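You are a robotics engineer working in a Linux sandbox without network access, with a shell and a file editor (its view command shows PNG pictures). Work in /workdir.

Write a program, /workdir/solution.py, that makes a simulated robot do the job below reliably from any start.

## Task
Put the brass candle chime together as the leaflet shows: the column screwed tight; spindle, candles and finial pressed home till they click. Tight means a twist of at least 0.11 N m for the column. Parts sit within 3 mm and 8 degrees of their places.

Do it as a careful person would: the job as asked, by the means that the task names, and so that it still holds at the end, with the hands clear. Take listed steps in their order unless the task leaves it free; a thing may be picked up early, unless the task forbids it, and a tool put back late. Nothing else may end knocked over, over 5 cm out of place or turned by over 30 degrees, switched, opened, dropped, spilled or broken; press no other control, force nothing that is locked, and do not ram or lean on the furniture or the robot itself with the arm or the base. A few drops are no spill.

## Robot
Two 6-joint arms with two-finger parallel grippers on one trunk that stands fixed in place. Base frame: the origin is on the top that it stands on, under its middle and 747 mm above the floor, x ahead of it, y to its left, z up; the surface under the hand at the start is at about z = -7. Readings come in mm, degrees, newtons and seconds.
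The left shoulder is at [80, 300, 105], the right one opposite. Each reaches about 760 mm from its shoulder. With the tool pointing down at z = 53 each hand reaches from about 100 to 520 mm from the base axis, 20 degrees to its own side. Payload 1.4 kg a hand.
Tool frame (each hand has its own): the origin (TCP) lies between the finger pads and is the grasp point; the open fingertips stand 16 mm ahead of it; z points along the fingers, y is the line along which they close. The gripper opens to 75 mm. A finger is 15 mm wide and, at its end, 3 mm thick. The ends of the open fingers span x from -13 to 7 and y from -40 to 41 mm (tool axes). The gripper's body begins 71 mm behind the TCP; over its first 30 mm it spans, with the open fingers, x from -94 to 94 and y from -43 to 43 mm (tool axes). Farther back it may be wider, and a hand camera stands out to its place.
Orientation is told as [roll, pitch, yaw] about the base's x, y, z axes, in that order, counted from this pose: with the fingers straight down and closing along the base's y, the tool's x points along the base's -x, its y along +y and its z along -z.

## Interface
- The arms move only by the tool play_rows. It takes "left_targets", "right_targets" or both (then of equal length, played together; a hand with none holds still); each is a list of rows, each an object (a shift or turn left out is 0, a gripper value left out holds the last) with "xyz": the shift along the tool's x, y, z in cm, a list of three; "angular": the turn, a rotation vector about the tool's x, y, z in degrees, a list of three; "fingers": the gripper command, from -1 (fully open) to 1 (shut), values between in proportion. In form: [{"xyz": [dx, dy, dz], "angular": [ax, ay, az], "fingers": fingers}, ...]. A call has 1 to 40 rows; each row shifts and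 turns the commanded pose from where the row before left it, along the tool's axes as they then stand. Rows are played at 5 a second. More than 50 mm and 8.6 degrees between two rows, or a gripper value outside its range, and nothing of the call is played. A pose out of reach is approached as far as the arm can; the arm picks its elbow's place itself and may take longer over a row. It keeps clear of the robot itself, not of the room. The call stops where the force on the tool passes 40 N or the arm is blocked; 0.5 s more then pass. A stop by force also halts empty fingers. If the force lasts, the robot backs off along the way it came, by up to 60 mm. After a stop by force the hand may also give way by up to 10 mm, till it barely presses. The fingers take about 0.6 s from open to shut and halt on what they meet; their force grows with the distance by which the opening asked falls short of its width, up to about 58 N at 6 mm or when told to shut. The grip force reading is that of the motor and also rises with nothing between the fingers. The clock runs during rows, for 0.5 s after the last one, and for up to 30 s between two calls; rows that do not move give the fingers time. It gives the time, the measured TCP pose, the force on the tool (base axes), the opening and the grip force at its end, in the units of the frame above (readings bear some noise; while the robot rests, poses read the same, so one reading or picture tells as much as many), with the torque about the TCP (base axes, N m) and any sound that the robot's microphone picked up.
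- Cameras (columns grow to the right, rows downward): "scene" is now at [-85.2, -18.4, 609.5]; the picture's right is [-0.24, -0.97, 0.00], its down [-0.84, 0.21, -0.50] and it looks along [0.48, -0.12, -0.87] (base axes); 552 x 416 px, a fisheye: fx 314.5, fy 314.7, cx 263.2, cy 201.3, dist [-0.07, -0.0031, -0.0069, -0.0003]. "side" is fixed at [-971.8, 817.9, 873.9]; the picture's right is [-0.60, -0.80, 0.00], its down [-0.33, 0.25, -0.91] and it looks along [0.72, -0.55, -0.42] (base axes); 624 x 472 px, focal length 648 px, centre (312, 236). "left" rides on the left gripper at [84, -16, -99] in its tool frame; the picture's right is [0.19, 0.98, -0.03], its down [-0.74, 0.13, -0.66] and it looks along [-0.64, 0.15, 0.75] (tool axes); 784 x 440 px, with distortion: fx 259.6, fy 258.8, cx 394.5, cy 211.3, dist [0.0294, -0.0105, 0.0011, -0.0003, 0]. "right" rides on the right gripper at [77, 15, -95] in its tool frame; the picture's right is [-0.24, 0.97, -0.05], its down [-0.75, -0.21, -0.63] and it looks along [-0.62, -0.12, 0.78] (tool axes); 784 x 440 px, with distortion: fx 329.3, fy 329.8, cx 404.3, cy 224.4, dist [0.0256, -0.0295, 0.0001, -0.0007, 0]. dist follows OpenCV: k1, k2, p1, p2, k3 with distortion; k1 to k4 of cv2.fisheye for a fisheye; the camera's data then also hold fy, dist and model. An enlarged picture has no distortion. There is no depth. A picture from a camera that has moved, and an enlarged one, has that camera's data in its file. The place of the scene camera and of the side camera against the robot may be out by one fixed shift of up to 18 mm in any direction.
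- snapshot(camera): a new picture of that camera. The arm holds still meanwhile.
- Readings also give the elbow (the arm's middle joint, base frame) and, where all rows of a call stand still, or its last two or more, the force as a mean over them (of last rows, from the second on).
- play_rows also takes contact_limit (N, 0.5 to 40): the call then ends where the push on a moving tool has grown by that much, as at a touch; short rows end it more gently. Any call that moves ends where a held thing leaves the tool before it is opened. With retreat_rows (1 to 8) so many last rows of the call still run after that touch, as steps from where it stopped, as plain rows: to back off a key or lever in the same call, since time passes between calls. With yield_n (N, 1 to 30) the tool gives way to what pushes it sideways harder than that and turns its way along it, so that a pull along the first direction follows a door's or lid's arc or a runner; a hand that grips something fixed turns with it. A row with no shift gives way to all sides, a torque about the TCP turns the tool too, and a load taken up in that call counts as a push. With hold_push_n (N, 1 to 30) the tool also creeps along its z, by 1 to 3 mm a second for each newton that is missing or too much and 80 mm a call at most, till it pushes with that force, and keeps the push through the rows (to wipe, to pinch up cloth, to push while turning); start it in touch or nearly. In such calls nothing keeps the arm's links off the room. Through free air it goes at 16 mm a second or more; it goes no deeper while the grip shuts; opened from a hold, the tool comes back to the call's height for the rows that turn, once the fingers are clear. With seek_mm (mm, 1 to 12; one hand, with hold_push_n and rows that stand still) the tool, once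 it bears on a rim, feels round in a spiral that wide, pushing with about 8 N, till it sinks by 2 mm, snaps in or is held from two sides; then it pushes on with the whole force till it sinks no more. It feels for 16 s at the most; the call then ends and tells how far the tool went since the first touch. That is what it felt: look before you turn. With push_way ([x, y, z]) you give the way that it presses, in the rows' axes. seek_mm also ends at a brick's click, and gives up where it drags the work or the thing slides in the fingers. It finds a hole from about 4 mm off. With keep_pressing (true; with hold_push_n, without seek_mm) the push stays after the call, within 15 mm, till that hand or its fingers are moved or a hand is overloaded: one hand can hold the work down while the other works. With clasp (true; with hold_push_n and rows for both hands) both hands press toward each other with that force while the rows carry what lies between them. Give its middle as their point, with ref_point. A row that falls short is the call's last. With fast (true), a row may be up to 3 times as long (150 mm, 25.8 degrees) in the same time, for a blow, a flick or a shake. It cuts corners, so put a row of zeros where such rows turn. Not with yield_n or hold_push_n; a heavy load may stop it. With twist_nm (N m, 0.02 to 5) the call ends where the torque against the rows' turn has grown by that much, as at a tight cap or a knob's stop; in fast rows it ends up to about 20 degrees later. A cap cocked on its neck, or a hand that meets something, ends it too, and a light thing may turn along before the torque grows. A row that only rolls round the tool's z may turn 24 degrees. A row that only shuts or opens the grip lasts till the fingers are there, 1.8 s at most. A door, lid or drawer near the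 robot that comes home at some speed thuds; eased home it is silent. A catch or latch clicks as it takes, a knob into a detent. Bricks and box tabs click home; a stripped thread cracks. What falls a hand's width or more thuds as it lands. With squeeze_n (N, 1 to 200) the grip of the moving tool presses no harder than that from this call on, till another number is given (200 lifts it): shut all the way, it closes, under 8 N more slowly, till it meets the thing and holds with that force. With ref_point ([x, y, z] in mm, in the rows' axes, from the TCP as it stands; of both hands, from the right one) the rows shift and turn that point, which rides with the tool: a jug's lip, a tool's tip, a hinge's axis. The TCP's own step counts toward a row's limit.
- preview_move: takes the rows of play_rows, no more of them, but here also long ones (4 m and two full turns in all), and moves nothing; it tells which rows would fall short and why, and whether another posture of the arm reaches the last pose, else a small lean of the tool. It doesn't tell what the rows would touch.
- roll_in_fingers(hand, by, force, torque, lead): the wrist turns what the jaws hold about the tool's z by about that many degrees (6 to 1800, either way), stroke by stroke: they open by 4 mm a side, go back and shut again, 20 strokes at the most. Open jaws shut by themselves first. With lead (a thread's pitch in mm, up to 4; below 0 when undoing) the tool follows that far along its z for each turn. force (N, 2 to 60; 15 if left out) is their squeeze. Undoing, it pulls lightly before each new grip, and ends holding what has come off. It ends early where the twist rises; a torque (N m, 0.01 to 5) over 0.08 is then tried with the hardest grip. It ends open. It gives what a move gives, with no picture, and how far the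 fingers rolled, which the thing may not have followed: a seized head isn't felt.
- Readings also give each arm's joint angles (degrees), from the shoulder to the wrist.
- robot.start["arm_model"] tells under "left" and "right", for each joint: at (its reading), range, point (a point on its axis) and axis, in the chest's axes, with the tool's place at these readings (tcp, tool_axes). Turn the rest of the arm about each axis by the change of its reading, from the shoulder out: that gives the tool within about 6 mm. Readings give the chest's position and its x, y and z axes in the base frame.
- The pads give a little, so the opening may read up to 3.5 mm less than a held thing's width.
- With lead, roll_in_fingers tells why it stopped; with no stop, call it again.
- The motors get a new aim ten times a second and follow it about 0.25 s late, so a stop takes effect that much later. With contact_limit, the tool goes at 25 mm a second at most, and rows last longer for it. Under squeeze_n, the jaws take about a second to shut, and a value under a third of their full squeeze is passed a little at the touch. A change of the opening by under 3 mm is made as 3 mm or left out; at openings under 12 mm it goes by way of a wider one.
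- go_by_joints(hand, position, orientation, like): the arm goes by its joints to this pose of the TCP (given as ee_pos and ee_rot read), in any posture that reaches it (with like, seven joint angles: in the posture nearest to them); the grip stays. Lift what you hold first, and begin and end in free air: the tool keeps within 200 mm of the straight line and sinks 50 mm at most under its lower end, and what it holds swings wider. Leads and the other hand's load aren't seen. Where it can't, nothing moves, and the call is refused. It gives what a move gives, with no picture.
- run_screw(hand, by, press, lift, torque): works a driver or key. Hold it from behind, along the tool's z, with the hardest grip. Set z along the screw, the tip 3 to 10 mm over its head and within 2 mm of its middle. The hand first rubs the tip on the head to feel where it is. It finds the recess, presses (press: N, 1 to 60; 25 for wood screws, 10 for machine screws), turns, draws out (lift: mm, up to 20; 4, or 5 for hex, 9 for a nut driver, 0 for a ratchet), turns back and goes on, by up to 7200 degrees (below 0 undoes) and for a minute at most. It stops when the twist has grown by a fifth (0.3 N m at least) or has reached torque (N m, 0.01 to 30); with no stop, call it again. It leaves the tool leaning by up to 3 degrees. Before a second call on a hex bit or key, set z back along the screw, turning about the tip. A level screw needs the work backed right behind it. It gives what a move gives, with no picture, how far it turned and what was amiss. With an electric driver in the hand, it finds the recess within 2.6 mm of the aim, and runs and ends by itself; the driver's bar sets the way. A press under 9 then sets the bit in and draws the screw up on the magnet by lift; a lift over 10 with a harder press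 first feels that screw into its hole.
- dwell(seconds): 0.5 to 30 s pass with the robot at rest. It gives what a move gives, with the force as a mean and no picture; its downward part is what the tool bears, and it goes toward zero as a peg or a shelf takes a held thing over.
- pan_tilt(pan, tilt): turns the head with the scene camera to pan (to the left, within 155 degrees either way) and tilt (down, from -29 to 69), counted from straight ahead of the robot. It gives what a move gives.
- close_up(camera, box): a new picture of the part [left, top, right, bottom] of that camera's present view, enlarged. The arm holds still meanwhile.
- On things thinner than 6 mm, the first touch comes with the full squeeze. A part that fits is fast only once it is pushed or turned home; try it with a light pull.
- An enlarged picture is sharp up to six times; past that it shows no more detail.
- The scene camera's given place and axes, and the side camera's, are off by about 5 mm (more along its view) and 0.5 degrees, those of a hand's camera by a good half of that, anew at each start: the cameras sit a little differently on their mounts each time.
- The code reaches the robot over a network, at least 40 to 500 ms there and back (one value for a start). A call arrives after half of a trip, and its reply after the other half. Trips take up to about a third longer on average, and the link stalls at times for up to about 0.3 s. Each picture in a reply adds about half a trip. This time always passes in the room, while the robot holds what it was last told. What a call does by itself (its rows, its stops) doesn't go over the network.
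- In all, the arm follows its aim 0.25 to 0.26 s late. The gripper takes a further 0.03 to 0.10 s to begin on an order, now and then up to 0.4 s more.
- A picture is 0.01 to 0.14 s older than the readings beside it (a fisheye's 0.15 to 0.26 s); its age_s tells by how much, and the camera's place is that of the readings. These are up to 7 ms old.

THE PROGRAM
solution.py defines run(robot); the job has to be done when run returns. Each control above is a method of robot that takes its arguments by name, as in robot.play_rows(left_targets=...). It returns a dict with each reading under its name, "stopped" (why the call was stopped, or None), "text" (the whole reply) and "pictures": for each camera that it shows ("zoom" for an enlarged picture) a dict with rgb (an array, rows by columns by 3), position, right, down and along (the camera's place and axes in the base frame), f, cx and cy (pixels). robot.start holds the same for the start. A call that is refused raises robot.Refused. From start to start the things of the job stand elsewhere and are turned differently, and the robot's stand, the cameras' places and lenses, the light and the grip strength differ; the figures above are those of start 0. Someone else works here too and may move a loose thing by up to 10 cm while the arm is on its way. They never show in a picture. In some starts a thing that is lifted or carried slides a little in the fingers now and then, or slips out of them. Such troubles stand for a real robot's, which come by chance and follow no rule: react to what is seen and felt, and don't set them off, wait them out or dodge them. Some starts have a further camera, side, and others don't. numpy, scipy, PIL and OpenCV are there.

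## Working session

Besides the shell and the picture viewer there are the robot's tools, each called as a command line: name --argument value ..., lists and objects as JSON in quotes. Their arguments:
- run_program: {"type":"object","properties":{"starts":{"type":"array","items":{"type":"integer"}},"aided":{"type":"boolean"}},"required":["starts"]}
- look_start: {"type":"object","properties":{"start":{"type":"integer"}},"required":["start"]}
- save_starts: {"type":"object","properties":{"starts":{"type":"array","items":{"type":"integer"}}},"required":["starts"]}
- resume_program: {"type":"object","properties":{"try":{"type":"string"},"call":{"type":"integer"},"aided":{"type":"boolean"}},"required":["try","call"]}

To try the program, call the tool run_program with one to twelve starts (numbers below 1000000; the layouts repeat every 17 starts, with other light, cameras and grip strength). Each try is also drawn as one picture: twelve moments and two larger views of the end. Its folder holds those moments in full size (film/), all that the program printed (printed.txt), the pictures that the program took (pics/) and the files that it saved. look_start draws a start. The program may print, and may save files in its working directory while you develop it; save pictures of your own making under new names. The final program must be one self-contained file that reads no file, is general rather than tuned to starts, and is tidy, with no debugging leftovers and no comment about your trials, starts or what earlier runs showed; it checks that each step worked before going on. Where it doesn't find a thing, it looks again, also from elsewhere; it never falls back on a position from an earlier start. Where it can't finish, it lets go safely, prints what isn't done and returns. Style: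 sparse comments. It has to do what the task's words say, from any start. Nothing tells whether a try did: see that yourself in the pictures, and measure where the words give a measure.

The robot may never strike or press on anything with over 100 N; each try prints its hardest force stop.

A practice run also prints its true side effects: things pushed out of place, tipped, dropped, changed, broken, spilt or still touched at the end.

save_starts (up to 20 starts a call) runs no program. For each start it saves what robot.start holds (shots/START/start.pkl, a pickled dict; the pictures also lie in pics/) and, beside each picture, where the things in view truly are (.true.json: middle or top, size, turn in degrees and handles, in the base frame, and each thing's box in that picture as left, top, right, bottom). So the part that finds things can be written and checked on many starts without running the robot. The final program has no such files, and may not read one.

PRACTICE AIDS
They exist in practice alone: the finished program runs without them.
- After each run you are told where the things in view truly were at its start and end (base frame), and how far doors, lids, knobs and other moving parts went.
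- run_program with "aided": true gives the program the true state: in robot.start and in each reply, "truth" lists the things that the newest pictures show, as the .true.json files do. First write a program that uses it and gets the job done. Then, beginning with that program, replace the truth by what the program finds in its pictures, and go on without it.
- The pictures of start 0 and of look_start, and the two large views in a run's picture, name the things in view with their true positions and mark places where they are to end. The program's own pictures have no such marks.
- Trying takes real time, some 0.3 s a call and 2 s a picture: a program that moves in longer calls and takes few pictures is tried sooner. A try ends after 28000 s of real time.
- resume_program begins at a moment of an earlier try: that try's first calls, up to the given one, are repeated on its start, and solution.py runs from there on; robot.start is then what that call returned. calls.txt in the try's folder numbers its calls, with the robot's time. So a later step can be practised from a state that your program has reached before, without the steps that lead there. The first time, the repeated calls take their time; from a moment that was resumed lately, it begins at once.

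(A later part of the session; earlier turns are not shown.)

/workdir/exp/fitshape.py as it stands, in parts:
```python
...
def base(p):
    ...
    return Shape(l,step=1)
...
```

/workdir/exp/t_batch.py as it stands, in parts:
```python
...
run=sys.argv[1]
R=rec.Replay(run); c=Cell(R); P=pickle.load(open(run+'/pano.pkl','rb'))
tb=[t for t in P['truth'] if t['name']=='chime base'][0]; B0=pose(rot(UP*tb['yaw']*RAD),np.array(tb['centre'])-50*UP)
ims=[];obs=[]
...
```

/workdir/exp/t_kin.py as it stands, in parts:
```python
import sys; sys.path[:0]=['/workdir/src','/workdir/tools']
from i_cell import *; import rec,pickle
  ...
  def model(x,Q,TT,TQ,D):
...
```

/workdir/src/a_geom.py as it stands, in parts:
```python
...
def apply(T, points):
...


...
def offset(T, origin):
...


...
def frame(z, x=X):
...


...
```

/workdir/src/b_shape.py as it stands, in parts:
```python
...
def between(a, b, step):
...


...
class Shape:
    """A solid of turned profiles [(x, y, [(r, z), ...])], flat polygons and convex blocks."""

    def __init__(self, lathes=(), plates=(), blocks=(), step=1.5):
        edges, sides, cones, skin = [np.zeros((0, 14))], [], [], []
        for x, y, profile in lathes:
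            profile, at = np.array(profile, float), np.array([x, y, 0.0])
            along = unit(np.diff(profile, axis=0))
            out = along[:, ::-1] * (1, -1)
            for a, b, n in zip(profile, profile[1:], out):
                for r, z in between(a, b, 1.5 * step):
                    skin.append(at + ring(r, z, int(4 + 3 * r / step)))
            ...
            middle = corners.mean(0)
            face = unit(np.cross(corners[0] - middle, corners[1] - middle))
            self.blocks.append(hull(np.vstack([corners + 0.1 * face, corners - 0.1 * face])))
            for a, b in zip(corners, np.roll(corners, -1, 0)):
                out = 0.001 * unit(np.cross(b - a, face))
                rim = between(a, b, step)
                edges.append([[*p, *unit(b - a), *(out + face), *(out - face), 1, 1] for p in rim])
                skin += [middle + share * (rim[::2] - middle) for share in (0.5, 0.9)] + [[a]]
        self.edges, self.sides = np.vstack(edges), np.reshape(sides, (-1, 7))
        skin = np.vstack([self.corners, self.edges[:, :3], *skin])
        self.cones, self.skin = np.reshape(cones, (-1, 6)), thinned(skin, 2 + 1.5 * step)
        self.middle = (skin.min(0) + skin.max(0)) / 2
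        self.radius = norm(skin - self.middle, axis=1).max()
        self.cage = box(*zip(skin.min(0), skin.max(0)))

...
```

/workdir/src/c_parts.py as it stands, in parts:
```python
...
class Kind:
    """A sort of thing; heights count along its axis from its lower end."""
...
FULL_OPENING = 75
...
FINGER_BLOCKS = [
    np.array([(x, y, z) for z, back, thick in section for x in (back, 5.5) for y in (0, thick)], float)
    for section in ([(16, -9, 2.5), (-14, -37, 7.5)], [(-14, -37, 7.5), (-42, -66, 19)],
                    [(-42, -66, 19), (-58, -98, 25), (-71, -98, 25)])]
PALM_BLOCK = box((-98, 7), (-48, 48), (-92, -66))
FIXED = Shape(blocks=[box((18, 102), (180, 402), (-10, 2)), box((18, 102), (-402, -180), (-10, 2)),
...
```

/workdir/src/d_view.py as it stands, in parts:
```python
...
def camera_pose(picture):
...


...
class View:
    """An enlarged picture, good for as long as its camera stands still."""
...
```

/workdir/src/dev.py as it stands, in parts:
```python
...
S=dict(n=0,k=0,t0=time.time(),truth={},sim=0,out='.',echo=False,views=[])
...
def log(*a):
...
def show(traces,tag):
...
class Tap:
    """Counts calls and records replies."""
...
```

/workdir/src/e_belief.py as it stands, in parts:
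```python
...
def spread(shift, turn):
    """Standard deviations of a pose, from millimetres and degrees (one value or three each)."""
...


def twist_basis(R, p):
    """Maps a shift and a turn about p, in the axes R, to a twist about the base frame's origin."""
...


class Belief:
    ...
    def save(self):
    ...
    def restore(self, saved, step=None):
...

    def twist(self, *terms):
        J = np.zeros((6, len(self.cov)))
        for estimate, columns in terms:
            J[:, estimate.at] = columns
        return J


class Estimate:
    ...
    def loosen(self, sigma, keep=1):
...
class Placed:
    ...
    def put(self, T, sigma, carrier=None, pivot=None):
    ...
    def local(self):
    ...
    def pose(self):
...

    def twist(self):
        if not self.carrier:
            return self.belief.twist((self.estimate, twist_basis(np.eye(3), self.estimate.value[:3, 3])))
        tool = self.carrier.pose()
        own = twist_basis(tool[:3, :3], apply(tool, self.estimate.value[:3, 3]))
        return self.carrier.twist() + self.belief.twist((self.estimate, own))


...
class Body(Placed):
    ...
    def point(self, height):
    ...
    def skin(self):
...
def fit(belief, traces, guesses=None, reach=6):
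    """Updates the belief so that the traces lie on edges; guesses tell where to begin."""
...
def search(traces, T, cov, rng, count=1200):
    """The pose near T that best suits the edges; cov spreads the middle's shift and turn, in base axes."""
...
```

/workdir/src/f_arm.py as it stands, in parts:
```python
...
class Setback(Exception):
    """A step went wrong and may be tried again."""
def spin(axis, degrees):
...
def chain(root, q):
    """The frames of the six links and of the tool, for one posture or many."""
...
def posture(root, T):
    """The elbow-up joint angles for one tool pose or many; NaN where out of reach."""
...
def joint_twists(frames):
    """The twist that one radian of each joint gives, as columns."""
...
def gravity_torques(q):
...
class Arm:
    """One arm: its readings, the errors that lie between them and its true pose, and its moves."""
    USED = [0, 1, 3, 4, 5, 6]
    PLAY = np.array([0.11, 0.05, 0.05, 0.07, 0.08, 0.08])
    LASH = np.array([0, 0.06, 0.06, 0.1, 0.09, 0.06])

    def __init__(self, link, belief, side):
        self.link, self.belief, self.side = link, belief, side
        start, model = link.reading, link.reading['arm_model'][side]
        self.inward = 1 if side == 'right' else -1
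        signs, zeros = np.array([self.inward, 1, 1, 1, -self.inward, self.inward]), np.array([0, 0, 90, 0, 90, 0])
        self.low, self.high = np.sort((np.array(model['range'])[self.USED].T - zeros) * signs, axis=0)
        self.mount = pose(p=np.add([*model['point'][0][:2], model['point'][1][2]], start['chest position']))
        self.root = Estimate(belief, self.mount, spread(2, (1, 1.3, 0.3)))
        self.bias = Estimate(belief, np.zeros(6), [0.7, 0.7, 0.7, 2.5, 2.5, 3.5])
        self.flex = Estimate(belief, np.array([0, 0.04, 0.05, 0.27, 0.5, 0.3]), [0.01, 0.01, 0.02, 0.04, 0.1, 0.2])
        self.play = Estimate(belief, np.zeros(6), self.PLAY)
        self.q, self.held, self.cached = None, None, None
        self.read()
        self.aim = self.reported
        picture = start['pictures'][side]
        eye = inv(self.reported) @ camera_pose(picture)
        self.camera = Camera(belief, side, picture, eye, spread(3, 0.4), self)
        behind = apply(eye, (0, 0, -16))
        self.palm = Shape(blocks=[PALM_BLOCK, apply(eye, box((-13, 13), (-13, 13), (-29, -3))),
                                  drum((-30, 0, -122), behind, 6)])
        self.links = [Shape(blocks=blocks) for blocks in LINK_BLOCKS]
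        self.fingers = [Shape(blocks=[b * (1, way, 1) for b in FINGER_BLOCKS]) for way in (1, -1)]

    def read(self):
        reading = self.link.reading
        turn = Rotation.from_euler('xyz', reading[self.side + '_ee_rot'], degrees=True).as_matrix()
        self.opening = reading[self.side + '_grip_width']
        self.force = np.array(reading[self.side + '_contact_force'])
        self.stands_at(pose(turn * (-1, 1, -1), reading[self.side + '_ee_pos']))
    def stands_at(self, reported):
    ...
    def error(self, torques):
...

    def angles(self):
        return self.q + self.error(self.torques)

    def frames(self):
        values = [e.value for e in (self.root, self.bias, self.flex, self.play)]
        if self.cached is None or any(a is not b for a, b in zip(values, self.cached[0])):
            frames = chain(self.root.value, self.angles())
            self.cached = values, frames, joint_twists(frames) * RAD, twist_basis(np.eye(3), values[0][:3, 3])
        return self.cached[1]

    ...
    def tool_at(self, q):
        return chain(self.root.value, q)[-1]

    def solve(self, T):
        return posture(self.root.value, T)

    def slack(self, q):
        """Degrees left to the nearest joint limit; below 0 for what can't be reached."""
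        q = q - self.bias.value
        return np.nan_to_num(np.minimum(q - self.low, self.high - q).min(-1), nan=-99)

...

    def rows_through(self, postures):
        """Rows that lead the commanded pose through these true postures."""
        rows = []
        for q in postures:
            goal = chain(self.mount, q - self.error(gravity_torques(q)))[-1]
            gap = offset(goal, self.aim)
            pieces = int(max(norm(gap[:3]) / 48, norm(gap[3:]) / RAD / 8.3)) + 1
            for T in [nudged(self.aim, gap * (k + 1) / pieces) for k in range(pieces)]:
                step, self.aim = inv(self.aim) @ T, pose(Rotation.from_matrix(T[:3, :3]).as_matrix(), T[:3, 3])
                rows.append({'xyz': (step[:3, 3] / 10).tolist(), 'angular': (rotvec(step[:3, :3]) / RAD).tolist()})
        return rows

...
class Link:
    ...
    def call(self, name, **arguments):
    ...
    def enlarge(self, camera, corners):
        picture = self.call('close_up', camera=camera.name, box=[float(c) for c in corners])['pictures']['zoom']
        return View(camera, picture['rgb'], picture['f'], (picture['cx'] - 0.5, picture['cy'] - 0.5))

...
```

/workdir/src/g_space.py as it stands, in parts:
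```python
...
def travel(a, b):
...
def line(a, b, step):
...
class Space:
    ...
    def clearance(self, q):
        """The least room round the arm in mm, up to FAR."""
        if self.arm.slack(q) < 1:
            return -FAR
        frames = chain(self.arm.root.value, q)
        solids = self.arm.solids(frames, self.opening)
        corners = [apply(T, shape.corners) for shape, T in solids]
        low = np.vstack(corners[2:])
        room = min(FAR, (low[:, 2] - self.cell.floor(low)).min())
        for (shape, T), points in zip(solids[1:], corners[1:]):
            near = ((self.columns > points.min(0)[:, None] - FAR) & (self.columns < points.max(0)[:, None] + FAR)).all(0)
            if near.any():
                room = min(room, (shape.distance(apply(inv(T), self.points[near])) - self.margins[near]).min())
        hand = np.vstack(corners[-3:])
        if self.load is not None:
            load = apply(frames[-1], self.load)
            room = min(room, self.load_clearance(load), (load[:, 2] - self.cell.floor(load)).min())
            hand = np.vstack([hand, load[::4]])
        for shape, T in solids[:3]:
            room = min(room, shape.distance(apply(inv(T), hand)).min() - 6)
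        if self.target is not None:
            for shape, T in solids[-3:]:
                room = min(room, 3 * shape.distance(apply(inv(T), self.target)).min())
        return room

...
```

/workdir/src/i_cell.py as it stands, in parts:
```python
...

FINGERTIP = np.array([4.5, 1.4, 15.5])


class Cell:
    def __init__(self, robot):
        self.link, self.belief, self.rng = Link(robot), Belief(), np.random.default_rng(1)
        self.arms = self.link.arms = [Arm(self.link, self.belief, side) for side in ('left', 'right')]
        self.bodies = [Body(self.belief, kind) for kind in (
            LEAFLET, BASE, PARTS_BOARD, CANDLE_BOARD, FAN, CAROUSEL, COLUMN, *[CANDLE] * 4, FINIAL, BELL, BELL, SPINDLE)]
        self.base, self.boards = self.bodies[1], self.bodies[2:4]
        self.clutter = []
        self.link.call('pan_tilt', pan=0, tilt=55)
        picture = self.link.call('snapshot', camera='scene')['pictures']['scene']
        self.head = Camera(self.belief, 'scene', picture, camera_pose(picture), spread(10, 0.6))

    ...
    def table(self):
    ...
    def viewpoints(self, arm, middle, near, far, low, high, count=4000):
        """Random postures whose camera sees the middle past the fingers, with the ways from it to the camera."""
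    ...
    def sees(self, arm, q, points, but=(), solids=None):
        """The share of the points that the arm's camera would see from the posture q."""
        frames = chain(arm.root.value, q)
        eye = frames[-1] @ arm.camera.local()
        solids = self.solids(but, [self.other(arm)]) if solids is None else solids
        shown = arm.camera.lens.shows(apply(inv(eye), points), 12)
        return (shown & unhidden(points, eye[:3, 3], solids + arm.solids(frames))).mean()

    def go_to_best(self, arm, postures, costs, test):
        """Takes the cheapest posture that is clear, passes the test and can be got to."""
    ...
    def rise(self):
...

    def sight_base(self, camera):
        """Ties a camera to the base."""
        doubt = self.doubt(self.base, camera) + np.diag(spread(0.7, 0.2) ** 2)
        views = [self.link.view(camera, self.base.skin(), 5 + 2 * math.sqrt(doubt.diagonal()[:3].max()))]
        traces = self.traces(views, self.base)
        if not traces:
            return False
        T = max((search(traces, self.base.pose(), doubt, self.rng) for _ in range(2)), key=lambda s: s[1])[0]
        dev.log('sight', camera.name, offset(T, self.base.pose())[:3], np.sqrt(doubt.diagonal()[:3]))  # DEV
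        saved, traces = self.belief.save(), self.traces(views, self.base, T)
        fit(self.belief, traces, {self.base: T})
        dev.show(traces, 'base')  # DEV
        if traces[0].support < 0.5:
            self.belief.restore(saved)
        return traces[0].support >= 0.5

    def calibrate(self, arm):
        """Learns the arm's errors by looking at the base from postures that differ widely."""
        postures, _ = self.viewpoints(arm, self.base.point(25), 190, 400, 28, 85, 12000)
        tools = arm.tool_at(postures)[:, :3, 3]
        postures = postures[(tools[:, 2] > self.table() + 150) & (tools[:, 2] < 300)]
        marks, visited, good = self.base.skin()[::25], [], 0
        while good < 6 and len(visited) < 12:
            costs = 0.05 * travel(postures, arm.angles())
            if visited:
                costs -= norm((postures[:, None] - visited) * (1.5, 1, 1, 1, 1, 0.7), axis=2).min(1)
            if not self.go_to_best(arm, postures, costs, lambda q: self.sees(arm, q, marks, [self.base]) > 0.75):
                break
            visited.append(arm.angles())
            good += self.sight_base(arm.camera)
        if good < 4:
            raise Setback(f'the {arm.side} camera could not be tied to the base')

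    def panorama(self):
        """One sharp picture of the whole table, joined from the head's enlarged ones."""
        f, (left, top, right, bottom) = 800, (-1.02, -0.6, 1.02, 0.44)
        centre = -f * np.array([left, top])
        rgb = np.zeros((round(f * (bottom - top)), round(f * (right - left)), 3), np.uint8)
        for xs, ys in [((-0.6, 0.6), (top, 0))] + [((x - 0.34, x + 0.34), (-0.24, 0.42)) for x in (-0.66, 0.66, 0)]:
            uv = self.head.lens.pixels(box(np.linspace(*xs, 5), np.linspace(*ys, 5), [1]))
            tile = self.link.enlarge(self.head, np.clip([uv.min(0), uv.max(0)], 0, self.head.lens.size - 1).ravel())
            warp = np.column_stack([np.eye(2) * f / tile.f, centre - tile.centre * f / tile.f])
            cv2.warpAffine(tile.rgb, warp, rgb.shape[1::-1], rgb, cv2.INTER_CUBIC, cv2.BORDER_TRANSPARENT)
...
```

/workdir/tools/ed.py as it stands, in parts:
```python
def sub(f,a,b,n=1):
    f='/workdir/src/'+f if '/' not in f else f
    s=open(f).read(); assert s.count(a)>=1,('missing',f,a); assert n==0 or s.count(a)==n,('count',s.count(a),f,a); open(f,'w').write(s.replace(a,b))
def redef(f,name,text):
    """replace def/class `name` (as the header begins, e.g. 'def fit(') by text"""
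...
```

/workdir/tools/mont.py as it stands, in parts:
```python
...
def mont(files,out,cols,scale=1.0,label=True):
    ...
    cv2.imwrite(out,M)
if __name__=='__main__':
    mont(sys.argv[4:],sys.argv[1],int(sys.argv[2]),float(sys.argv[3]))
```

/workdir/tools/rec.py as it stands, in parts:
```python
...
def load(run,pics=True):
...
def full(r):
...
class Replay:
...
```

View /workdir/v/m.jpg

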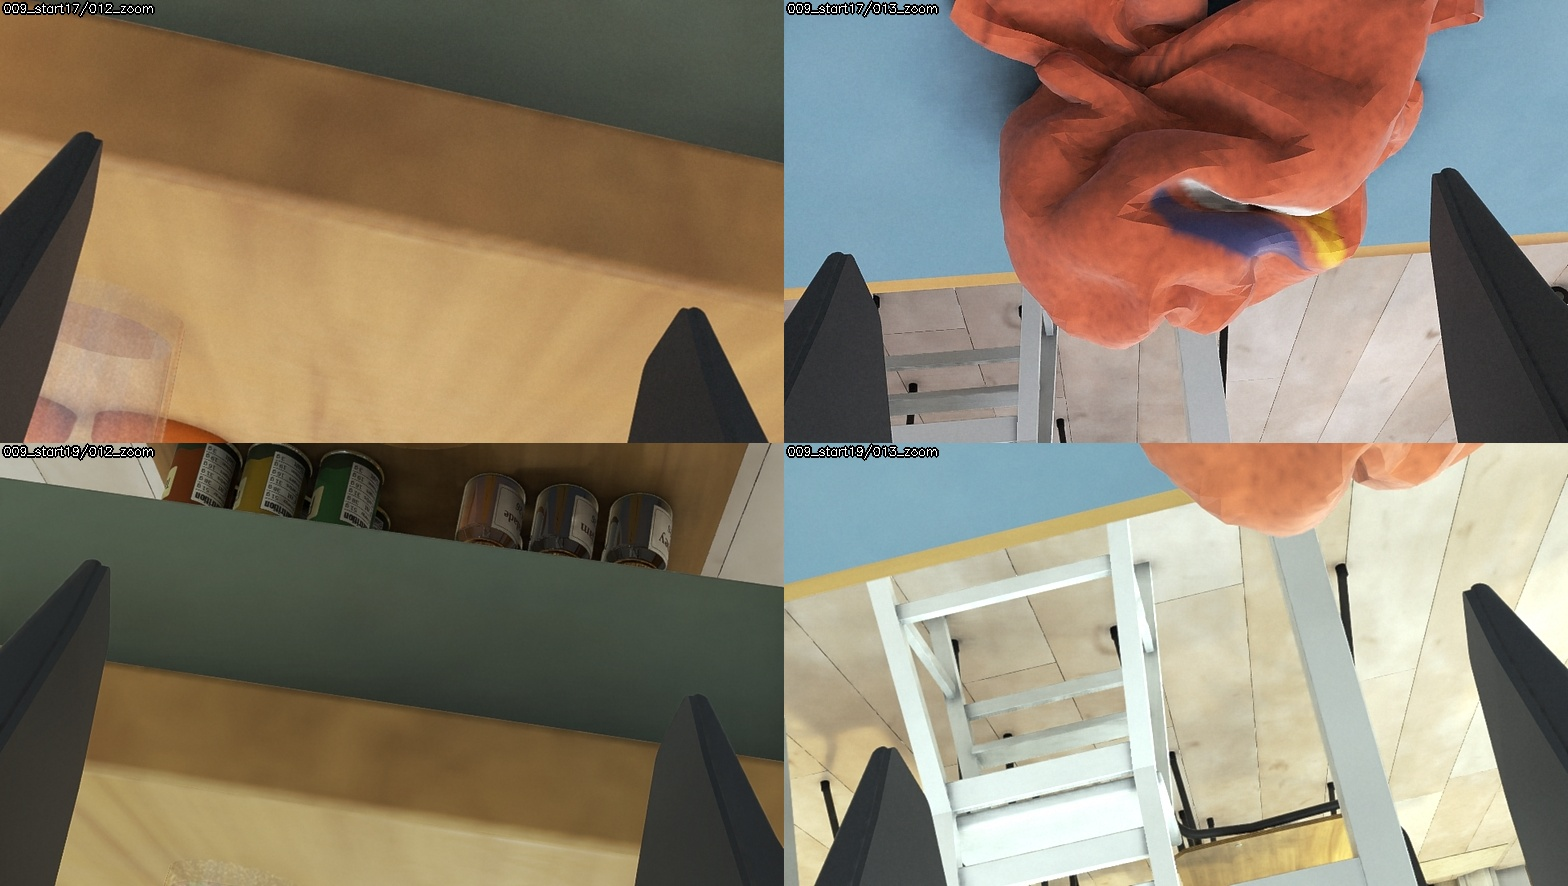

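```bash
cd /workdir && cat > /tmp/e.py <<'E'
import sys; sys.path.insert(0,'/workdir/tools')
from ed import *
f='f_arm.py'
sub(f,"LASH = np.array([0, 0.06, 0.06, 0.1, 0.09, 0.06])","LASH = np.array([0, 0.25, 0.1, 0.1, 0.08, 0])")
sub(f,"""        self.mount = pose(p=np.add([*model['point'][0][:2], model['point'][1][2]], start['chest position']))
        self.root = Estimate(belief, self.mount, spread(2, (1, 1.3, 0.3)))
        self.bias = Estimate(belief, np.zeros(6), [0.7, 0.7, 0.7, 2.5, 2.5, 3.5])
        self.flex = Estimate(belief, np.array([0, 0.04, 0.05, 0.27, 0.5, 0.3]), [0.01, 0.01, 0.02, 0.04, 0.1, 0.2])
""","""        chest = np.round(start['chest position'])
        self.mount = pose(p=chest + [*model['point'][0][:2], model['point'][1][2]])
        self.root = Estimate(belief, self.mount @ spin(1, -1.1), spread((15, 8, 6), (0.3, 0.5, 1)))
        self.bias = Estimate(belief, np.zeros(6), [0.1, 0.5, 0.4, 3.5, 3, 3])
        self.flex = Estimate(belief, np.array([0, 0.03, 0.05, 0.28, 0.45, 0.28]), [0.01, 0.01, 0.01, 0.05, 0.1, 0.1])
""")
sub(f,"""        eye = inv(self.reported) @ camera_pose(picture)
""","""        eye = self.given_eye = inv(pose(frame(*model['tool_axes'][::-2]), chest + model['tcp'])) @ camera_pose(picture)
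""")
sub(f,"""        self.fingers = [Shape(blocks=[b * (1, way, 1) for b in FINGER_BLOCKS]) for way in (1, -1)]
""","""        self.fingers = [Shape(blocks=[b * (1, way, 1) for b in FINGER_BLOCKS]) for way in (1, -1)]
        self.jaws = Body(belief, OPEN_JAWS)
        self.jaws.put(self.pose(), spread(0.15, 0.05), self)
        # The errors largely cancel in the position at which the hand starts.
        J = np.linalg.solve(twist_basis(np.eye(3), self.reported[:3, 3]), self.twist())
        belief.observe(J[:3], offset(self.reported, self.pose())[:3], 2)
""")
redef(f,'def angles(self)','''
    def angles(self):
        return self.state()[0]
''')
redef(f,'def frames(self)','''
    def frames(self):
        return self.state()[1]
''')
sub(f,"    def angles(self):",'''    def rerooted(self, q, root):
        """The posture that puts the tool where q would from that root, as far as a few degrees allow."""
        change = np.nan_to_num(self.solve(chain(root, q)[-1]) - q)
        share = 7.6 / np.maximum(abs(change).max(-1, keepdims=True), 7.6)
        return q + share * change, share

    def state(self):
        values = [e.value for e in (self.root, self.bias, self.flex, self.play)]
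        if self.cached is None or any(a is not b for a, b in zip(values, self.cached[0])):
            q, share = self.rerooted(self.q, self.root.value)
            q = q + self.error(self.torques)
            frames = chain(self.mount, q)
            self.cached = values, q, frames, joint_twists(frames) * RAD, share
        return self.cached[1:]

    def angles(self):''')
redef(f,'def twist(self)','''
    def twist(self):
        joints, share = self.state()[2:]
        return self.belief.twist((self.root, share * twist_basis(np.eye(3), self.root.value[:3, 3])),
                                 (self.bias, joints), (self.play, joints), (self.flex, joints * self.torques))
''')
sub(f,"return chain(self.root.value, q)[-1]","return chain(self.mount, q)[-1]")
sub(f,"return posture(self.root.value, T)","return posture(self.mount, T)")
sub(f,"        q = q - self.bias.value\n","")
sub(f,"""            goal = chain(self.mount, q - self.error(gravity_torques(q)))[-1]
            gap = offset(goal, self.aim)
""","""            gap = offset(self.reading_for(q), self.aim)
""")
sub(f,"    def rows_through(",'''    def reading_for(self, q):
        """The pose that is read when the arm truly stands at q."""
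        back = self.mount @ inv(self.root.value) @ self.mount
        return self.tool_at(self.rerooted(q - self.error(gravity_torques(q)), back)[0])

    def rows_through(''')
sub(f,"""        return View(camera, picture['rgb']""","""        if camera.carrier:
            camera.carrier.stands_at(camera_pose(picture) @ inv(camera.carrier.given_eye))
        return View(camera, picture['rgb']""")
sub('g_space.py',"chain(self.arm.root.value, q)","chain(self.arm.mount, q)")
sub('i_cell.py',"chain(arm.root.value, q)","chain(arm.mount, q)")
sub('e_belief.py',"    def twist(self, *terms):",'''    def observe(self, J, misses, sigma):
        gain = np.linalg.solve(J @ self.cov @ J.T + np.eye(len(J)) * np.square(sigma), J @ self.cov).T
        self.cov = self.cov - gain @ J @ self.cov
        self.restore(self.save(), gain @ misses)

    def twist(self, *terms):''')
sub('c_parts.py',"PALM_BLOCK =","""JAW_FACES = [[(5.5, 0, -14), (5.5, 0, 16), (-9, 0, 16), (-37, 0, -14)],
             [(5.5, 0, -14), (5.5, 0, 16), (5.5, 2.5, 16), (5.5, 7.5, -14)]]
OPEN_JAWS = Kind('jaws', 'black', Shape(
    plates=[(face + FULL_OPENING / 2 * Y) * (1, way, 1) for face in JAW_FACES for way in (1, -1)], step=0.8))
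PALM_BLOCK =""")
f='i_cell.py'
sub(f,"FINGERTIP = np.array([4.5, 1.4, 15.5])\n\n\n","")
redef(f,'def sight_base(','''
    def sight(self, body, camera, view=None, least=0.6):
        """Ties a camera to a body whose place is roughly known; gives the view if that worked."""
        doubt = self.doubt(body, camera) + np.diag(spread(0.7, 0.2) ** 2)
        view = view or self.link.view(camera, body.skin(), 5 + 2 * math.sqrt(doubt.diagonal()[:3].max()))
        saved, T = self.belief.save(), body.pose()
        for widen in (1, 3, 9):
            traces = self.traces([view], body, T)
            if traces:
                T = search(traces, T, widen * doubt, self.rng, 1500 * widen)[0]
                traces = self.traces([view], body, T)
            if not traces:
                break
            dev.log('sight', camera.name, offset(T, body.pose())[:3], np.sqrt(doubt.diagonal()[:3]))  # DEV
            fit(self.belief, traces, {body: T})
            dev.show(traces, 'sight')  # DEV
            if traces[0].support >= least:
                return view
            self.belief.restore(saved)
        return None
''')
redef(f,'def calibrate(','''
    def calibrate(self, arm):
        """Learns the arm's errors by looking at the base from postures that differ widely."""
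        postures, _ = self.viewpoints(arm, self.base.point(25), 190, 400, 28, 85, 16000)
        frames = chain(arm.mount, postures)
        heights, wrists = frames[-1][:, 2, 3], norm(frames[4][:, :2, 3] - arm.mount[:2, 3], axis=1)
        postures = postures[(heights > self.table() + 150) & (heights < 300) & (wrists > 170)]
        marks, visited, sightings, prior = self.base.skin()[::25], [], [], self.belief.cov.copy()
        while len(sightings) < 6 and len(visited) < 12:
            costs = 0.05 * travel(postures, arm.angles())
            if visited:
                costs -= norm((postures[:, None] - visited) * (1.5, 1, 1, 1, 1, 0.7), axis=2).min(1)
            if not self.go_to_best(arm, postures, costs, lambda q: self.sees(arm, q, marks, [self.base]) > 0.8):
                break
            visited.append(arm.angles())
            if view := self.sight(self.base, arm.camera):
                sightings.append((arm.reported, view))
        if len(sightings) < 4:
            raise Setback(f'the {arm.side} camera could not be tied to the base')
        # A second pass starts near the answer, where the filter's linear model holds.
        self.belief.cov, now = prior, arm.reported
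        for reported, view in sightings:
            arm.stands_at(reported)
            self.sight(self.base, arm.camera, view)
        arm.stands_at(now)
''')
E
python3 /tmp/e.py; cat > exp/t_cal.py <<'E'
import sys; sys.path[:0]=['/workdir/src','/workdir/tools']
from i_cell import *; import rec,pickle
from mont import mont
def calibrated(run,N=99,passes=2,jaws=False):
    R=rec.Replay(run); c=Cell(R); P=pickle.load(open(run+'/pano.pkl','rb'))
    tb=[t for t in P['truth'] if t['name']=='chime base'][0]; B0=pose(rot(UP*tb['yaw']*RAD),np.array(tb['centre'])-50*UP)
    c.base.put(B0,spread(10,(.01,.01,2))); V={a:[] for a in c.arms}; JV={}
    for n,name,k,r in R.L[3:]:
        if name=='close_up' and k['camera']!='scene':
            a=c.arms[k['camera']=='right'];p=rec.full(r)['pictures']['zoom']
            v=(camera_pose(p)@inv(a.given_eye),p)
            if n>12: V[a].append(v)
            else: JV[a]=View(a.camera,p['rgb'],p['f'],(p['cx']-.5,p['cy']-.5))
    for a in c.arms:
        if jaws: c.sight(a.jaws,a.camera,JV[a],.3)
        prior=c.belief.cov.copy()
        for ps in range(passes):
            c.belief.cov=prior.copy(); errs=[]
            for T,p in V[a][:N if ps<passes-1 else 99]:
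                a.stands_at(T); M=inv(a.camera.pose())@c.base.pose(); ok=c.sight(c.base,a.camera,View(a.camera,p['rgb'],p['f'],(p['cx']-.5,p['cy']-.5)))
                errs.append(norm((inv(a.camera.pose())@c.base.pose()-M)[:3,3]) if ok else -1)
            print(np.round(errs,1))
        print(a.side,offset(a.root.value,a.mount)/spread(1,1),a.bias.value,offset(a.camera.local(),a.given_eye)/spread(1,1),np.sqrt(c.belief.cov.diagonal()[a.camera.estimate.at])/spread(1,1),offset(c.base.pose(),B0)/spread(1,1))
    return c,JV
if __name__=='__main__':
    dev.S['out']='/tmp'; dev.show=lambda *a:0
    out=[]
    for run in sys.argv[1:]:
        c,JV=calibrated(run,6)
        out+=[(a.camera.local(),v.rgb,v.f,v.centre) for a,v in JV.items()]
    pickle.dump(out,open('/tmp/jaws.pkl','wb'))
E
time python3 exp/t_cal.py runs/009_start17 runs/009_start19
```

```text
[20.4  7.1  2.3  3.9  1.3  1.2]
[ 0.8  0.7  1.5 -1.   0.8  1.7  1.5  1.2  1.1  1.2  0.5  1.7  1.3  0.9]
left [-12.2   -3.15   2.94   0.06  -0.83  -0.3 ] [-0.    0.17 -0.02 -3.41  2.26 -1.91] [-1.65  1.58  4.26 -0.07  0.17 -0.08] [0.24 0.84 0.42 0.04 0.04 0.38] [ 1.   -1.12  0.79 -0.   -0.    0.26]
[59.9  7.2  5.2  4.1 -1.   1.5]
[11.8  5.6  3.2  3.1 -1.   0.7  2.   2.6  2.6  0.3  1.   0.3  1.   1.9  1.5  3.   8.4  2.9  0.6  0.8  3.   1.4  2.   0.8  0.7  0.8  0.2  1.6  3.8  0.5  0.9  1.1  1.5  1.5  1.2  2.2]
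right [18.16  1.55 -5.88 -0.3  -1.57 -0.48] [-0.14  0.75 -0.18  4.81  1.79 -2.23] [-2.11  3.01  1.84 -0.05 -0.14 -0.13] [0.14 0.79 0.23 0.02 0.03 0.38] [-2.29  1.56  0.36  0.    0.    0.29]
[9.3 7.6 1.6 4.2 1.3 2.2]
[0.8 1.4 1.7 3.  1.5 2.1 3.9 0.2 1.3 0.7 1.4 0.3 0.9 1.1]
left [ 2.26  2.33 -1.64  0.32 -0.98  0.3 ] [ 0.    0.58 -0.54  0.6  -1.54  0.38] [-2.94  1.19 -0.05 -0.02 -0.25 -0.03] [0.19 0.84 0.38 0.03 0.04 0.38] [ 0.66 -1.11 -0.04 -0.   -0.   -0.23]
[ 6.6  6.   0.6  2.  -1.   2.1]
[ 0.7  0.6  0.8  1.6 -1.   2.1  2.2  0.8  0.9  0.8  1.1  1.4  1.7 -1.   1.2  1.2  0.7  1.1  0.3  1.2  1.5  0.8  0.8  0.7  0.6  0.6  1.1  0.8  0.5  1.5  0.8  0.9  0.4  1.1  0.7  0.7]
right [ 3.17  0.28 -1.86 -0.11 -0.82  0.3 ] [ 0.    0.04 -0.2   0.48 -1.5   1.99] [ 0.93 -0.82  1.44  0.2  -0.07  0.05] [0.16 0.85 0.26 0.02 0.03 0.38] [ 0.51 -0.22  0.47 -0.   -0.   -0.27]
real	0m8.400s
user	0m9.038s
sys	0m0.222s
```

```bash
cd /workdir && rm -rf /tmp/log.txt /tmp/dbg; sed -i "s/; dev.show=lambda \*a:0//" exp/t_cal.py; python3 exp/t_cal.py runs/009_start17 runs/009_start19 >/dev/null; grep -B1 -E ":0\.[0-5]" /tmp/log.txt | grep -v '^--' | head -40; python3 tools/mont.py v/m.jpg 3 0.66 $(grep -E ":0\.[0-5]" /tmp/log.txt | awk 'NR%3==1{printf "/tmp/dbg/%03d_*.jpg ", substr($4,2)}')
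```

```text
2|1|1 sight left [-0.49 -3.75 -3.9 ] [1.51 2.46 2.73]
2|1|1   fit sight #10 l/base:0.53(249)
2|1|1 sight left [-0.64 -3.89 -4.32] [1.51 2.46 2.73]
2|1|1   fit sight #11 l/base:0.51(247)
2|1|2 sight left [-0.58 -3.85 -4.73] [1.51 2.46 2.73]
2|1|2   fit sight #12 l/base:0.59(249)
2|2|3 sight right [ 3.62  1.88 -2.42] [1.02 1.17 1.38]
2|2|3   fit sight #27 r/base:0.40(243)
2|2|3 sight right [ 3.26  2.22 -3.  ] [1.02 1.17 1.38]
2|2|3   fit sight #28 r/base:0.39(244)
2|2|3 sight right [ 3.23  2.45 -3.14] [1.02 1.17 1.38]
2|2|3   fit sight #29 r/base:0.38(244)
2|2|3 sight right [ 5.12 -2.41  1.07] [1.03 1.1  1.37]
2|2|3   fit sight #35 r/base:0.49(244)
2|2|3 sight right [ 5.1  -0.91  0.41] [1.03 1.1  1.37]
2|2|3   fit sight #36 r/base:0.50(243)
2|2|4 sight right [ 5.25 -0.51 -0.11] [1.03 1.1  1.37]
2|2|4   fit sight #37 r/base:0.49(243)
2|3|4 sight right [ 3.73 -3.15 -1.49] [0.92 0.93 0.9 ]
2|3|4   fit sight #49 r/base:0.52(235)
```

View /workdir/v/m.jpg

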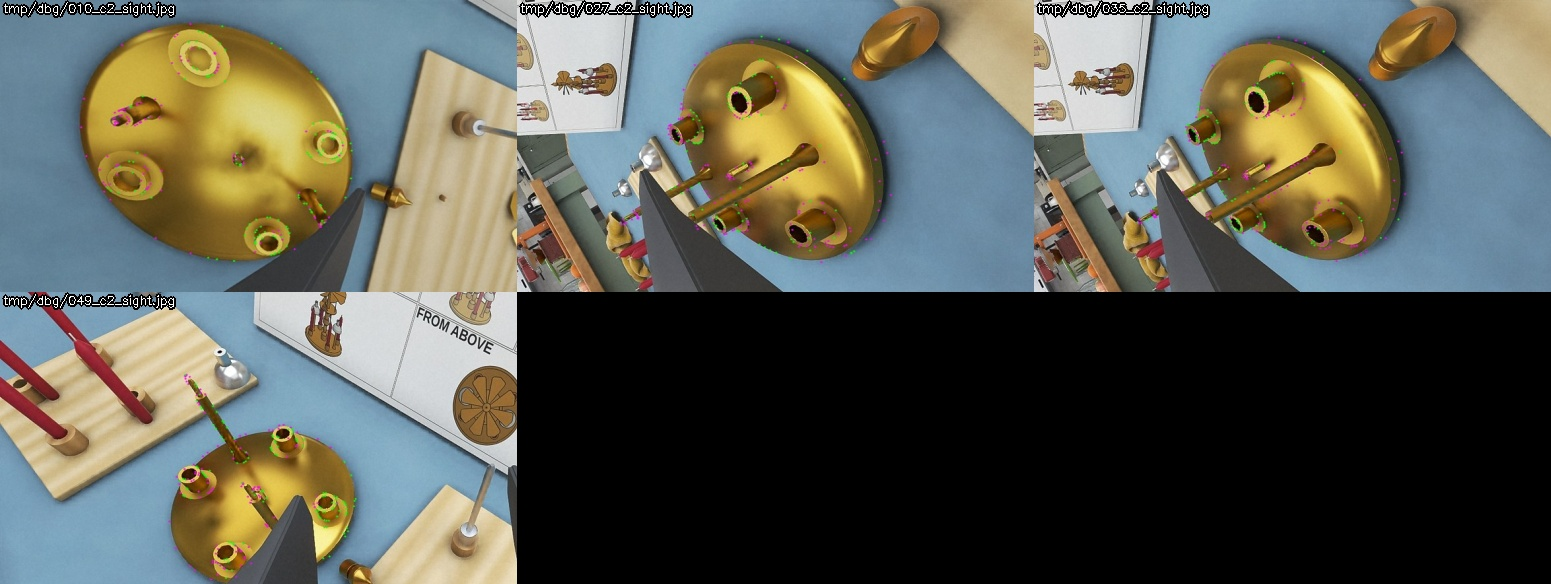

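```bash
cd /workdir && wc -l /tmp/log.txt; python3 exp/t_cal.py runs/009_start19; tail -100 /tmp/log.txt | head -30
```

```text
256 /tmp/log.txt
[9.3 7.6 1.6 4.2 1.3 2.2]
[0.8 1.4 1.7 3.  1.5 2.1 3.9 0.2 1.3 0.7 1.4 0.3 0.9 1.1]
left [ 2.26  2.33 -1.64  0.32 -0.98  0.3 ] [ 0.    0.58 -0.54  0.6  -1.54  0.38] [-2.94  1.19 -0.05 -0.02 -0.25 -0.03] [0.19 0.84 0.38 0.03 0.04 0.38] [ 0.66 -1.11 -0.04 -0.   -0.   -0.23]
[ 6.6  6.   0.6  2.  -1.   2.1]
[ 0.7  0.6  0.8  1.6 -1.   2.1  2.2  0.8  0.9  0.8  1.1  1.4  1.7 -1.   1.2  1.2  0.7  1.1  0.3  1.2  1.5  0.8  0.8  0.7  0.6  0.6  1.1  0.8  0.5  1.5  0.8  0.9  0.4  1.1  0.7  0.7]
right [ 3.17  0.28 -1.86 -0.11 -0.82  0.3 ] [ 0.    0.04 -0.2   0.48 -1.5   1.99] [ 0.93 -0.82  1.44  0.2  -0.07  0.05] [0.16 0.85 0.26 0.02 0.03 0.38] [ 0.51 -0.22  0.47 -0.   -0.   -0.27]
2|1|1 sight left [-1.14 -1.72  2.4 ] [1.35 1.79 1.9 ]
2|1|1   fit sight #10 l/base:0.76(259)
2|1|1 sight left [ 0.08  0.79 -1.61] [1.31 1.17 1.27]
2|1|1   fit sight #11 l/base:0.77(247)
2|1|1 sight left [-1.5  -1.63 -0.27] [1.24 1.1  1.06]
2|1|1   fit sight #12 l/base:0.87(260)
2|1|2 sight left [ 0.29 -1.54  3.72] [1.22 1.2  1.16]
2|1|2   fit sight #13 l/base:0.83(260)
2|1|2 sight left [-0.43 -0.08 -0.14] [1.09 1.17 1.09]
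2|1|2   fit sight #14 l/base:0.73(239)
2|1|2 sight left [ 1.98  0.67 -0.86] [1.12 1.1  1.  ]
2|1|2   fit sight #15 l/base:0.68(258)
2|1|2 sight left [ 0.74  0.5  -0.24] [1.17 1.08 0.93]
2|1|2   fit sight #16 l/base:0.76(207)
2|1|2 sight left [-1.28 -0.51 -0.26] [1.1  1.01 0.95]
2|1|2   fit sight #17 l/base:0.75(260)
2|1|2 sight left [-0.44  0.78  0.82] [1.05 1.04 0.97]
2|1|2   fit sight #18 l/base:0.86(249)
2|1|2 sight left [-0.48 -0.82  0.2 ] [1.07 1.06 0.94]
2|1|2   fit sight #19 l/base:0.82(260)
2|1|2 sight left [-0.14  0.72 -0.4 ] [1.11 0.99 0.9 ]
2|1|2   fit sight #20 l/base:0.76(248)
2|1|2 sight right [-6.66  2.47  0.34] [15.96 12.7  11.48]
2|1|2   fit sight #21 r/base:0.78(230)
2|1|2 sight right [3.19 1.66 4.81] [5.66 5.25 5.93]
2|1|2   fit sight #22 r/base:0.75(232)
2|2|2 sight right [-0.44 -0.91  0.18] [3.43 1.87 1.74]
2|2|2   fit sight #23 r/base:0.79(260)
2|2|2 sight right [-1.82  0.32  0.37] [1.25 1.48 1.49]
2|2|2   fit sight #24 r/base:0.72(241)
```

```bash
cd /workdir && python3 exp/t_cal.py runs/009_start17 runs/009_start19 >/dev/null; cat > /tmp/t.py <<'E'
import sys; sys.path[:0]=['/workdir/src','/workdir/tools']
from i_cell import *; import rec,pickle
from mont import mont
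ims=[]
for E,rgb,f,cen in pickle.load(open('/tmp/jaws.pkl','rb')):
    # rectify inner face (x,z) and front face (y,z)
    row=[]
    for way in (-1,1):
        S=7;zs=22-np.arange(42*S)/S
        for plane in 'if':
            if plane=='i': xs=12-np.arange(46*S)/S; G=np.stack(np.broadcast_arrays(xs[None],way*37.5,zs[:,None]),-1)
            else: xs=-3+np.arange(14*S)/S; G=np.stack(np.broadcast_arrays(5.5,way*(37.5+xs[None]),zs[:,None]),-1)
            L=apply(inv(E),G); uv=(cen+f*L[...,:2]/L[...,2:]).astype(np.float32); im=cv2.remap(np.ascontiguousarray(rgb[...,::-1]),uv,None,cv2.INTER_CUBIC); im=(255*(im/255)**.6).astype(np.uint8)
            P=np.array(JAW_FACES[plane=='f'],float); pts=np.column_stack([(12-P[:,0])*S if plane=='i' else (P[:,1]+3)*S,(22-P[:,2])*S]).astype(np.int32)
            cv2.polylines(im,[pts],True,(0,255,0),1); row.append(im)
    ims.append(np.hstack(row))
mont(ims,'v/m.jpg',2)
E
python3 /tmp/t.py
```

```text
(no output)
```

View /workdir/v/m.jpg

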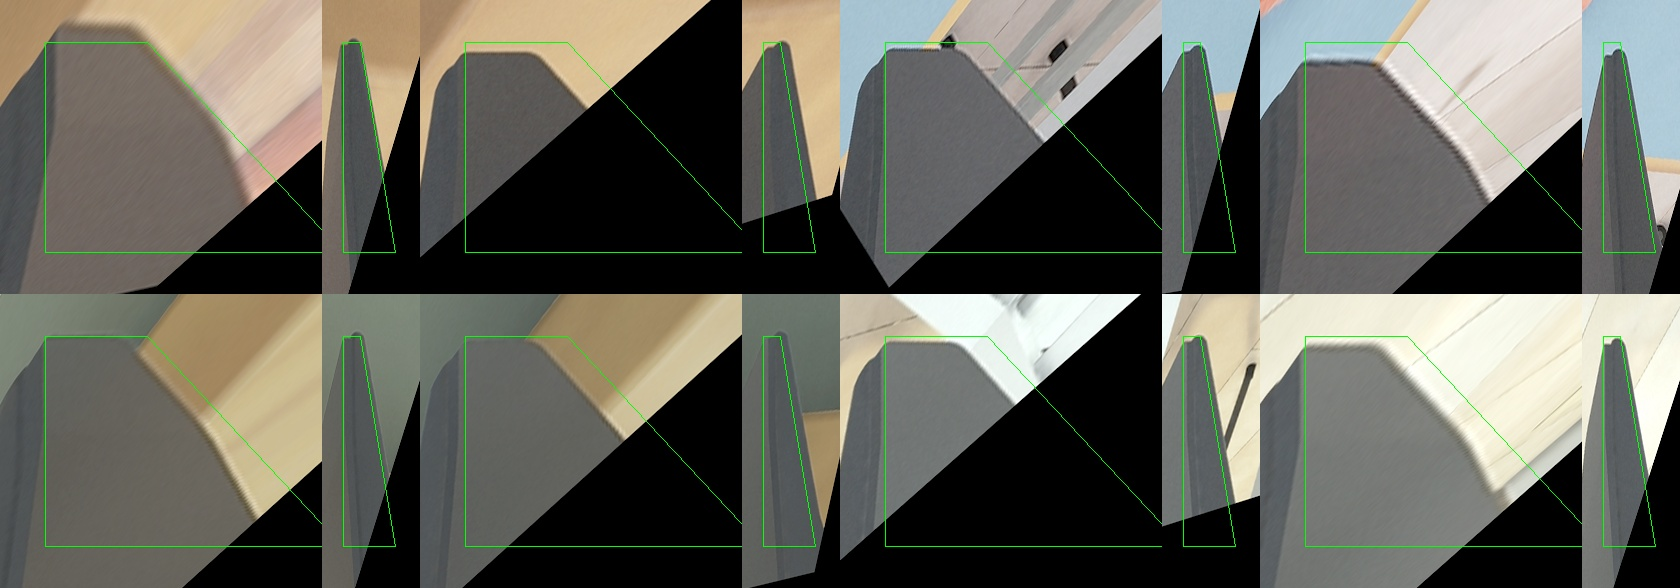

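```bash
cd /workdir && cat > /tmp/e.py <<'E'
import sys; sys.path.insert(0,'/workdir/tools')
from ed import *
f='b_shape.py'
sub(f,'flat polygons and convex blocks."""','flat polygons, convex blocks and bare edges."""')
sub(f,"blocks=(), step=1.5):","blocks=(), wires=(), step=1.5):")
sub(f,"""        self.edges, self.sides = np.vstack""","""        for a, b in itertools.chain(*map(itertools.pairwise, wires)):
            across, _, along = frame(np.subtract(b, a)).T
            edges.append([[*p, *along, *across, *-across, 1, 1] for p in between(a, b, step)])
        self.edges, self.sides = np.vstack""")
s=open('/workdir/src/c_parts.py').read()
i=s.index('JAW_FACES =');j=s.index('PALM_BLOCK =')
s=s[:i]+"""JAW_EDGE = np.array([(-15.5, 0, 3.5), (-5.3, 0, 15.2), (5.5, 0, 15.3), (5.5, 3.1, 15.6), (5.5, 6.1, -4)])
OPEN_JAWS = Kind('jaws', 'black', Shape(
    wires=[(JAW_EDGE + FULL_OPENING / 2 * Y) * (1, way, 1) for way in (1, -1)], step=0.8))
"""+s[j:]
open('/workdir/src/c_parts.py','w').write(s)
sub('f_arm.py',"spread(0.15, 0.05)","spread((0.7, 0.1, 0.7), 0.1)")
sub('i_cell.py',"""            fit(self.belief, traces, {body: T})
            dev.show(traces, 'sight')""","""            if camera.carrier:
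                camera.carrier.play.loosen(Arm.PLAY * math.sqrt(2 * widen - 2))
            fit(self.belief, traces, {body: T})
            dev.show(traces, 'sight')""")
E
python3 /tmp/e.py; sed -i 's/calibrated(run,6)/calibrated(run,6,jaws=True)/' exp/t_cal.py; rm /tmp/log.txt; python3 exp/t_cal.py runs/009_start17 runs/009_start19; grep jaws /tmp/log.txt
cat > solution.py <<'E'
import sys,pickle,json,glob,os; sys.path.insert(0,'/workdir/src')
from i_cell import *
def run(robot):
    c=Cell(dev.Tap(robot)); head0=c.head.pose(); c.rise(); v=c.panorama()
    cv2.imwrite('pano.png',v.rgb[...,::-1])
    truth=c.link.call('snapshot',camera='scene')['truth']
    pickle.dump(dict(f=v.f,centre=v.centre,head0=head0,truth=truth),open('pano.pkl','wb'))
E
python3 - <<'E'
import sys; sys.path[:0]=['/workdir/src','/workdir/tools']
import json,glob,numpy as np,cv2
im=np.full((700,1500,3),255,np.uint8)
col={'chime base':(0,160,220),'boat carousel':(0,0,0),'fan wheel':(0,180,0),'bell':(255,0,0),'column':(255,0,255),'spindle':(128,128,128),'finial':(200,200,0),'chime candle':(0,0,255)}
for s in range(17):
    T={}
    for f in glob.glob(f'/workdir/shots/{s}/pics/*.true.json'):
        for t in json.load(open(f))['things']: T[(t['name'],tuple(t['centre']))]=t
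    for (n,c),t in T.items():
        if n in col: cv2.putText(im,n.split()[-1][:3]+str(s),(int(750-c[1])-15,int(620-c[0])+4),0,.38,col[n],1)
        elif 'board' not in n: cv2.circle(im,(int(750-c[1]),int(620-c[0])),4,(0,100,255),1)
for y in(-300,300): cv2.circle(im,(750-y,560),42,(0,0,0),2)
for x in range(0,700,100): cv2.line(im,(0,620-x),(1500,620-x),(220,220,220),1)
cv2.imwrite('/workdir/v/m.png',im)
E
```

```text
[21.3  2.9  2.6  1.8  0.8  1.1]
[1.3 1.3 1.9 5.6 1.2 0.9 1.1 1.3 1.1 1.2 0.8 1.5 1.2 0.8]
left [-12.15  -2.99   2.53   0.06  -0.86  -0.36] [-0.    0.16 -0.05 -3.36  2.27 -1.77] [-1.73  0.94  4.24 -0.08  0.19 -0.25] [0.19 0.28 0.35 0.03 0.04 0.14] [ 0.63 -1.21  0.7  -0.   -0.    0.2 ]
[-1.  28.1  8.1  2.3  3.5  0.9]
[ 1.6  2.5  1.6  2.5  2.3  1.   4.4  1.7  2.7  2.3  2.   1.9  3.   1.9  2.8  2.7  8.9  2.4  1.3  1.1  2.7  1.   1.9  0.9  0.4  0.6  0.4  1.4 -1.   5.3  1.7  0.3  1.1  1.1  1.   1.8]
right [11.4  -1.28 -5.79 -0.24 -1.48 -0.58] [-0.19  0.68 -0.24  4.9   1.79 -1.9 ] [-2.19  2.37  1.56 -0.02 -0.09 -0.47] [0.11 0.25 0.21 0.02 0.03 0.13] [-8.71 -2.14  1.13 -0.    0.    0.17]
[10.1 10.2  2.4  2.6  1.3  2.4]
[0.6 1.5 1.8 2.3 1.3 2.2 3.5 0.3 1.3 0.7 1.4 0.3 0.9 1.1]
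left [ 2.35  3.09 -1.88  0.32 -0.99  0.16] [ 0.01  0.58 -0.57  0.64 -1.53  0.29] [-2.94  1.21 -0.2  -0.03 -0.25  0.04] [0.17 0.26 0.33 0.03 0.04 0.13] [-0.11 -0.81  0.05 -0.    0.   -0.35]
[ 3.2  6.6  3.   1.8 -1.   1.6]
[ 0.6  1.2  1.   1.3 -1.   1.6  1.8  1.   0.6  0.8  1.2  1.5  1.6 -1.   1.2  1.2  0.7  1.1  0.3  1.2  1.5  0.8  0.8  0.8  0.6  0.5  1.1  0.9  0.5  1.5  0.8  1.   0.4  1.1  0.7  0.7]
right [ 3.11  0.32 -1.9  -0.1  -0.84  0.31] [ 0.    0.05 -0.2   0.49 -1.5   2.03] [ 0.9  -0.87  1.43  0.19 -0.07  0.02] [0.12 0.3  0.24 0.02 0.03 0.14] [ 0.44 -0.15  0.52 -0.   -0.   -0.27]
2|0|1   fit sight #1 l/jaws:0.91(86)
2|2|2   fit sight #23 r/jaws:0.91(87)
2|5|6   fit sight #71 l/jaws:0.94(95)
2|6|8   fit sight #92 r/jaws:0.96(57)
```

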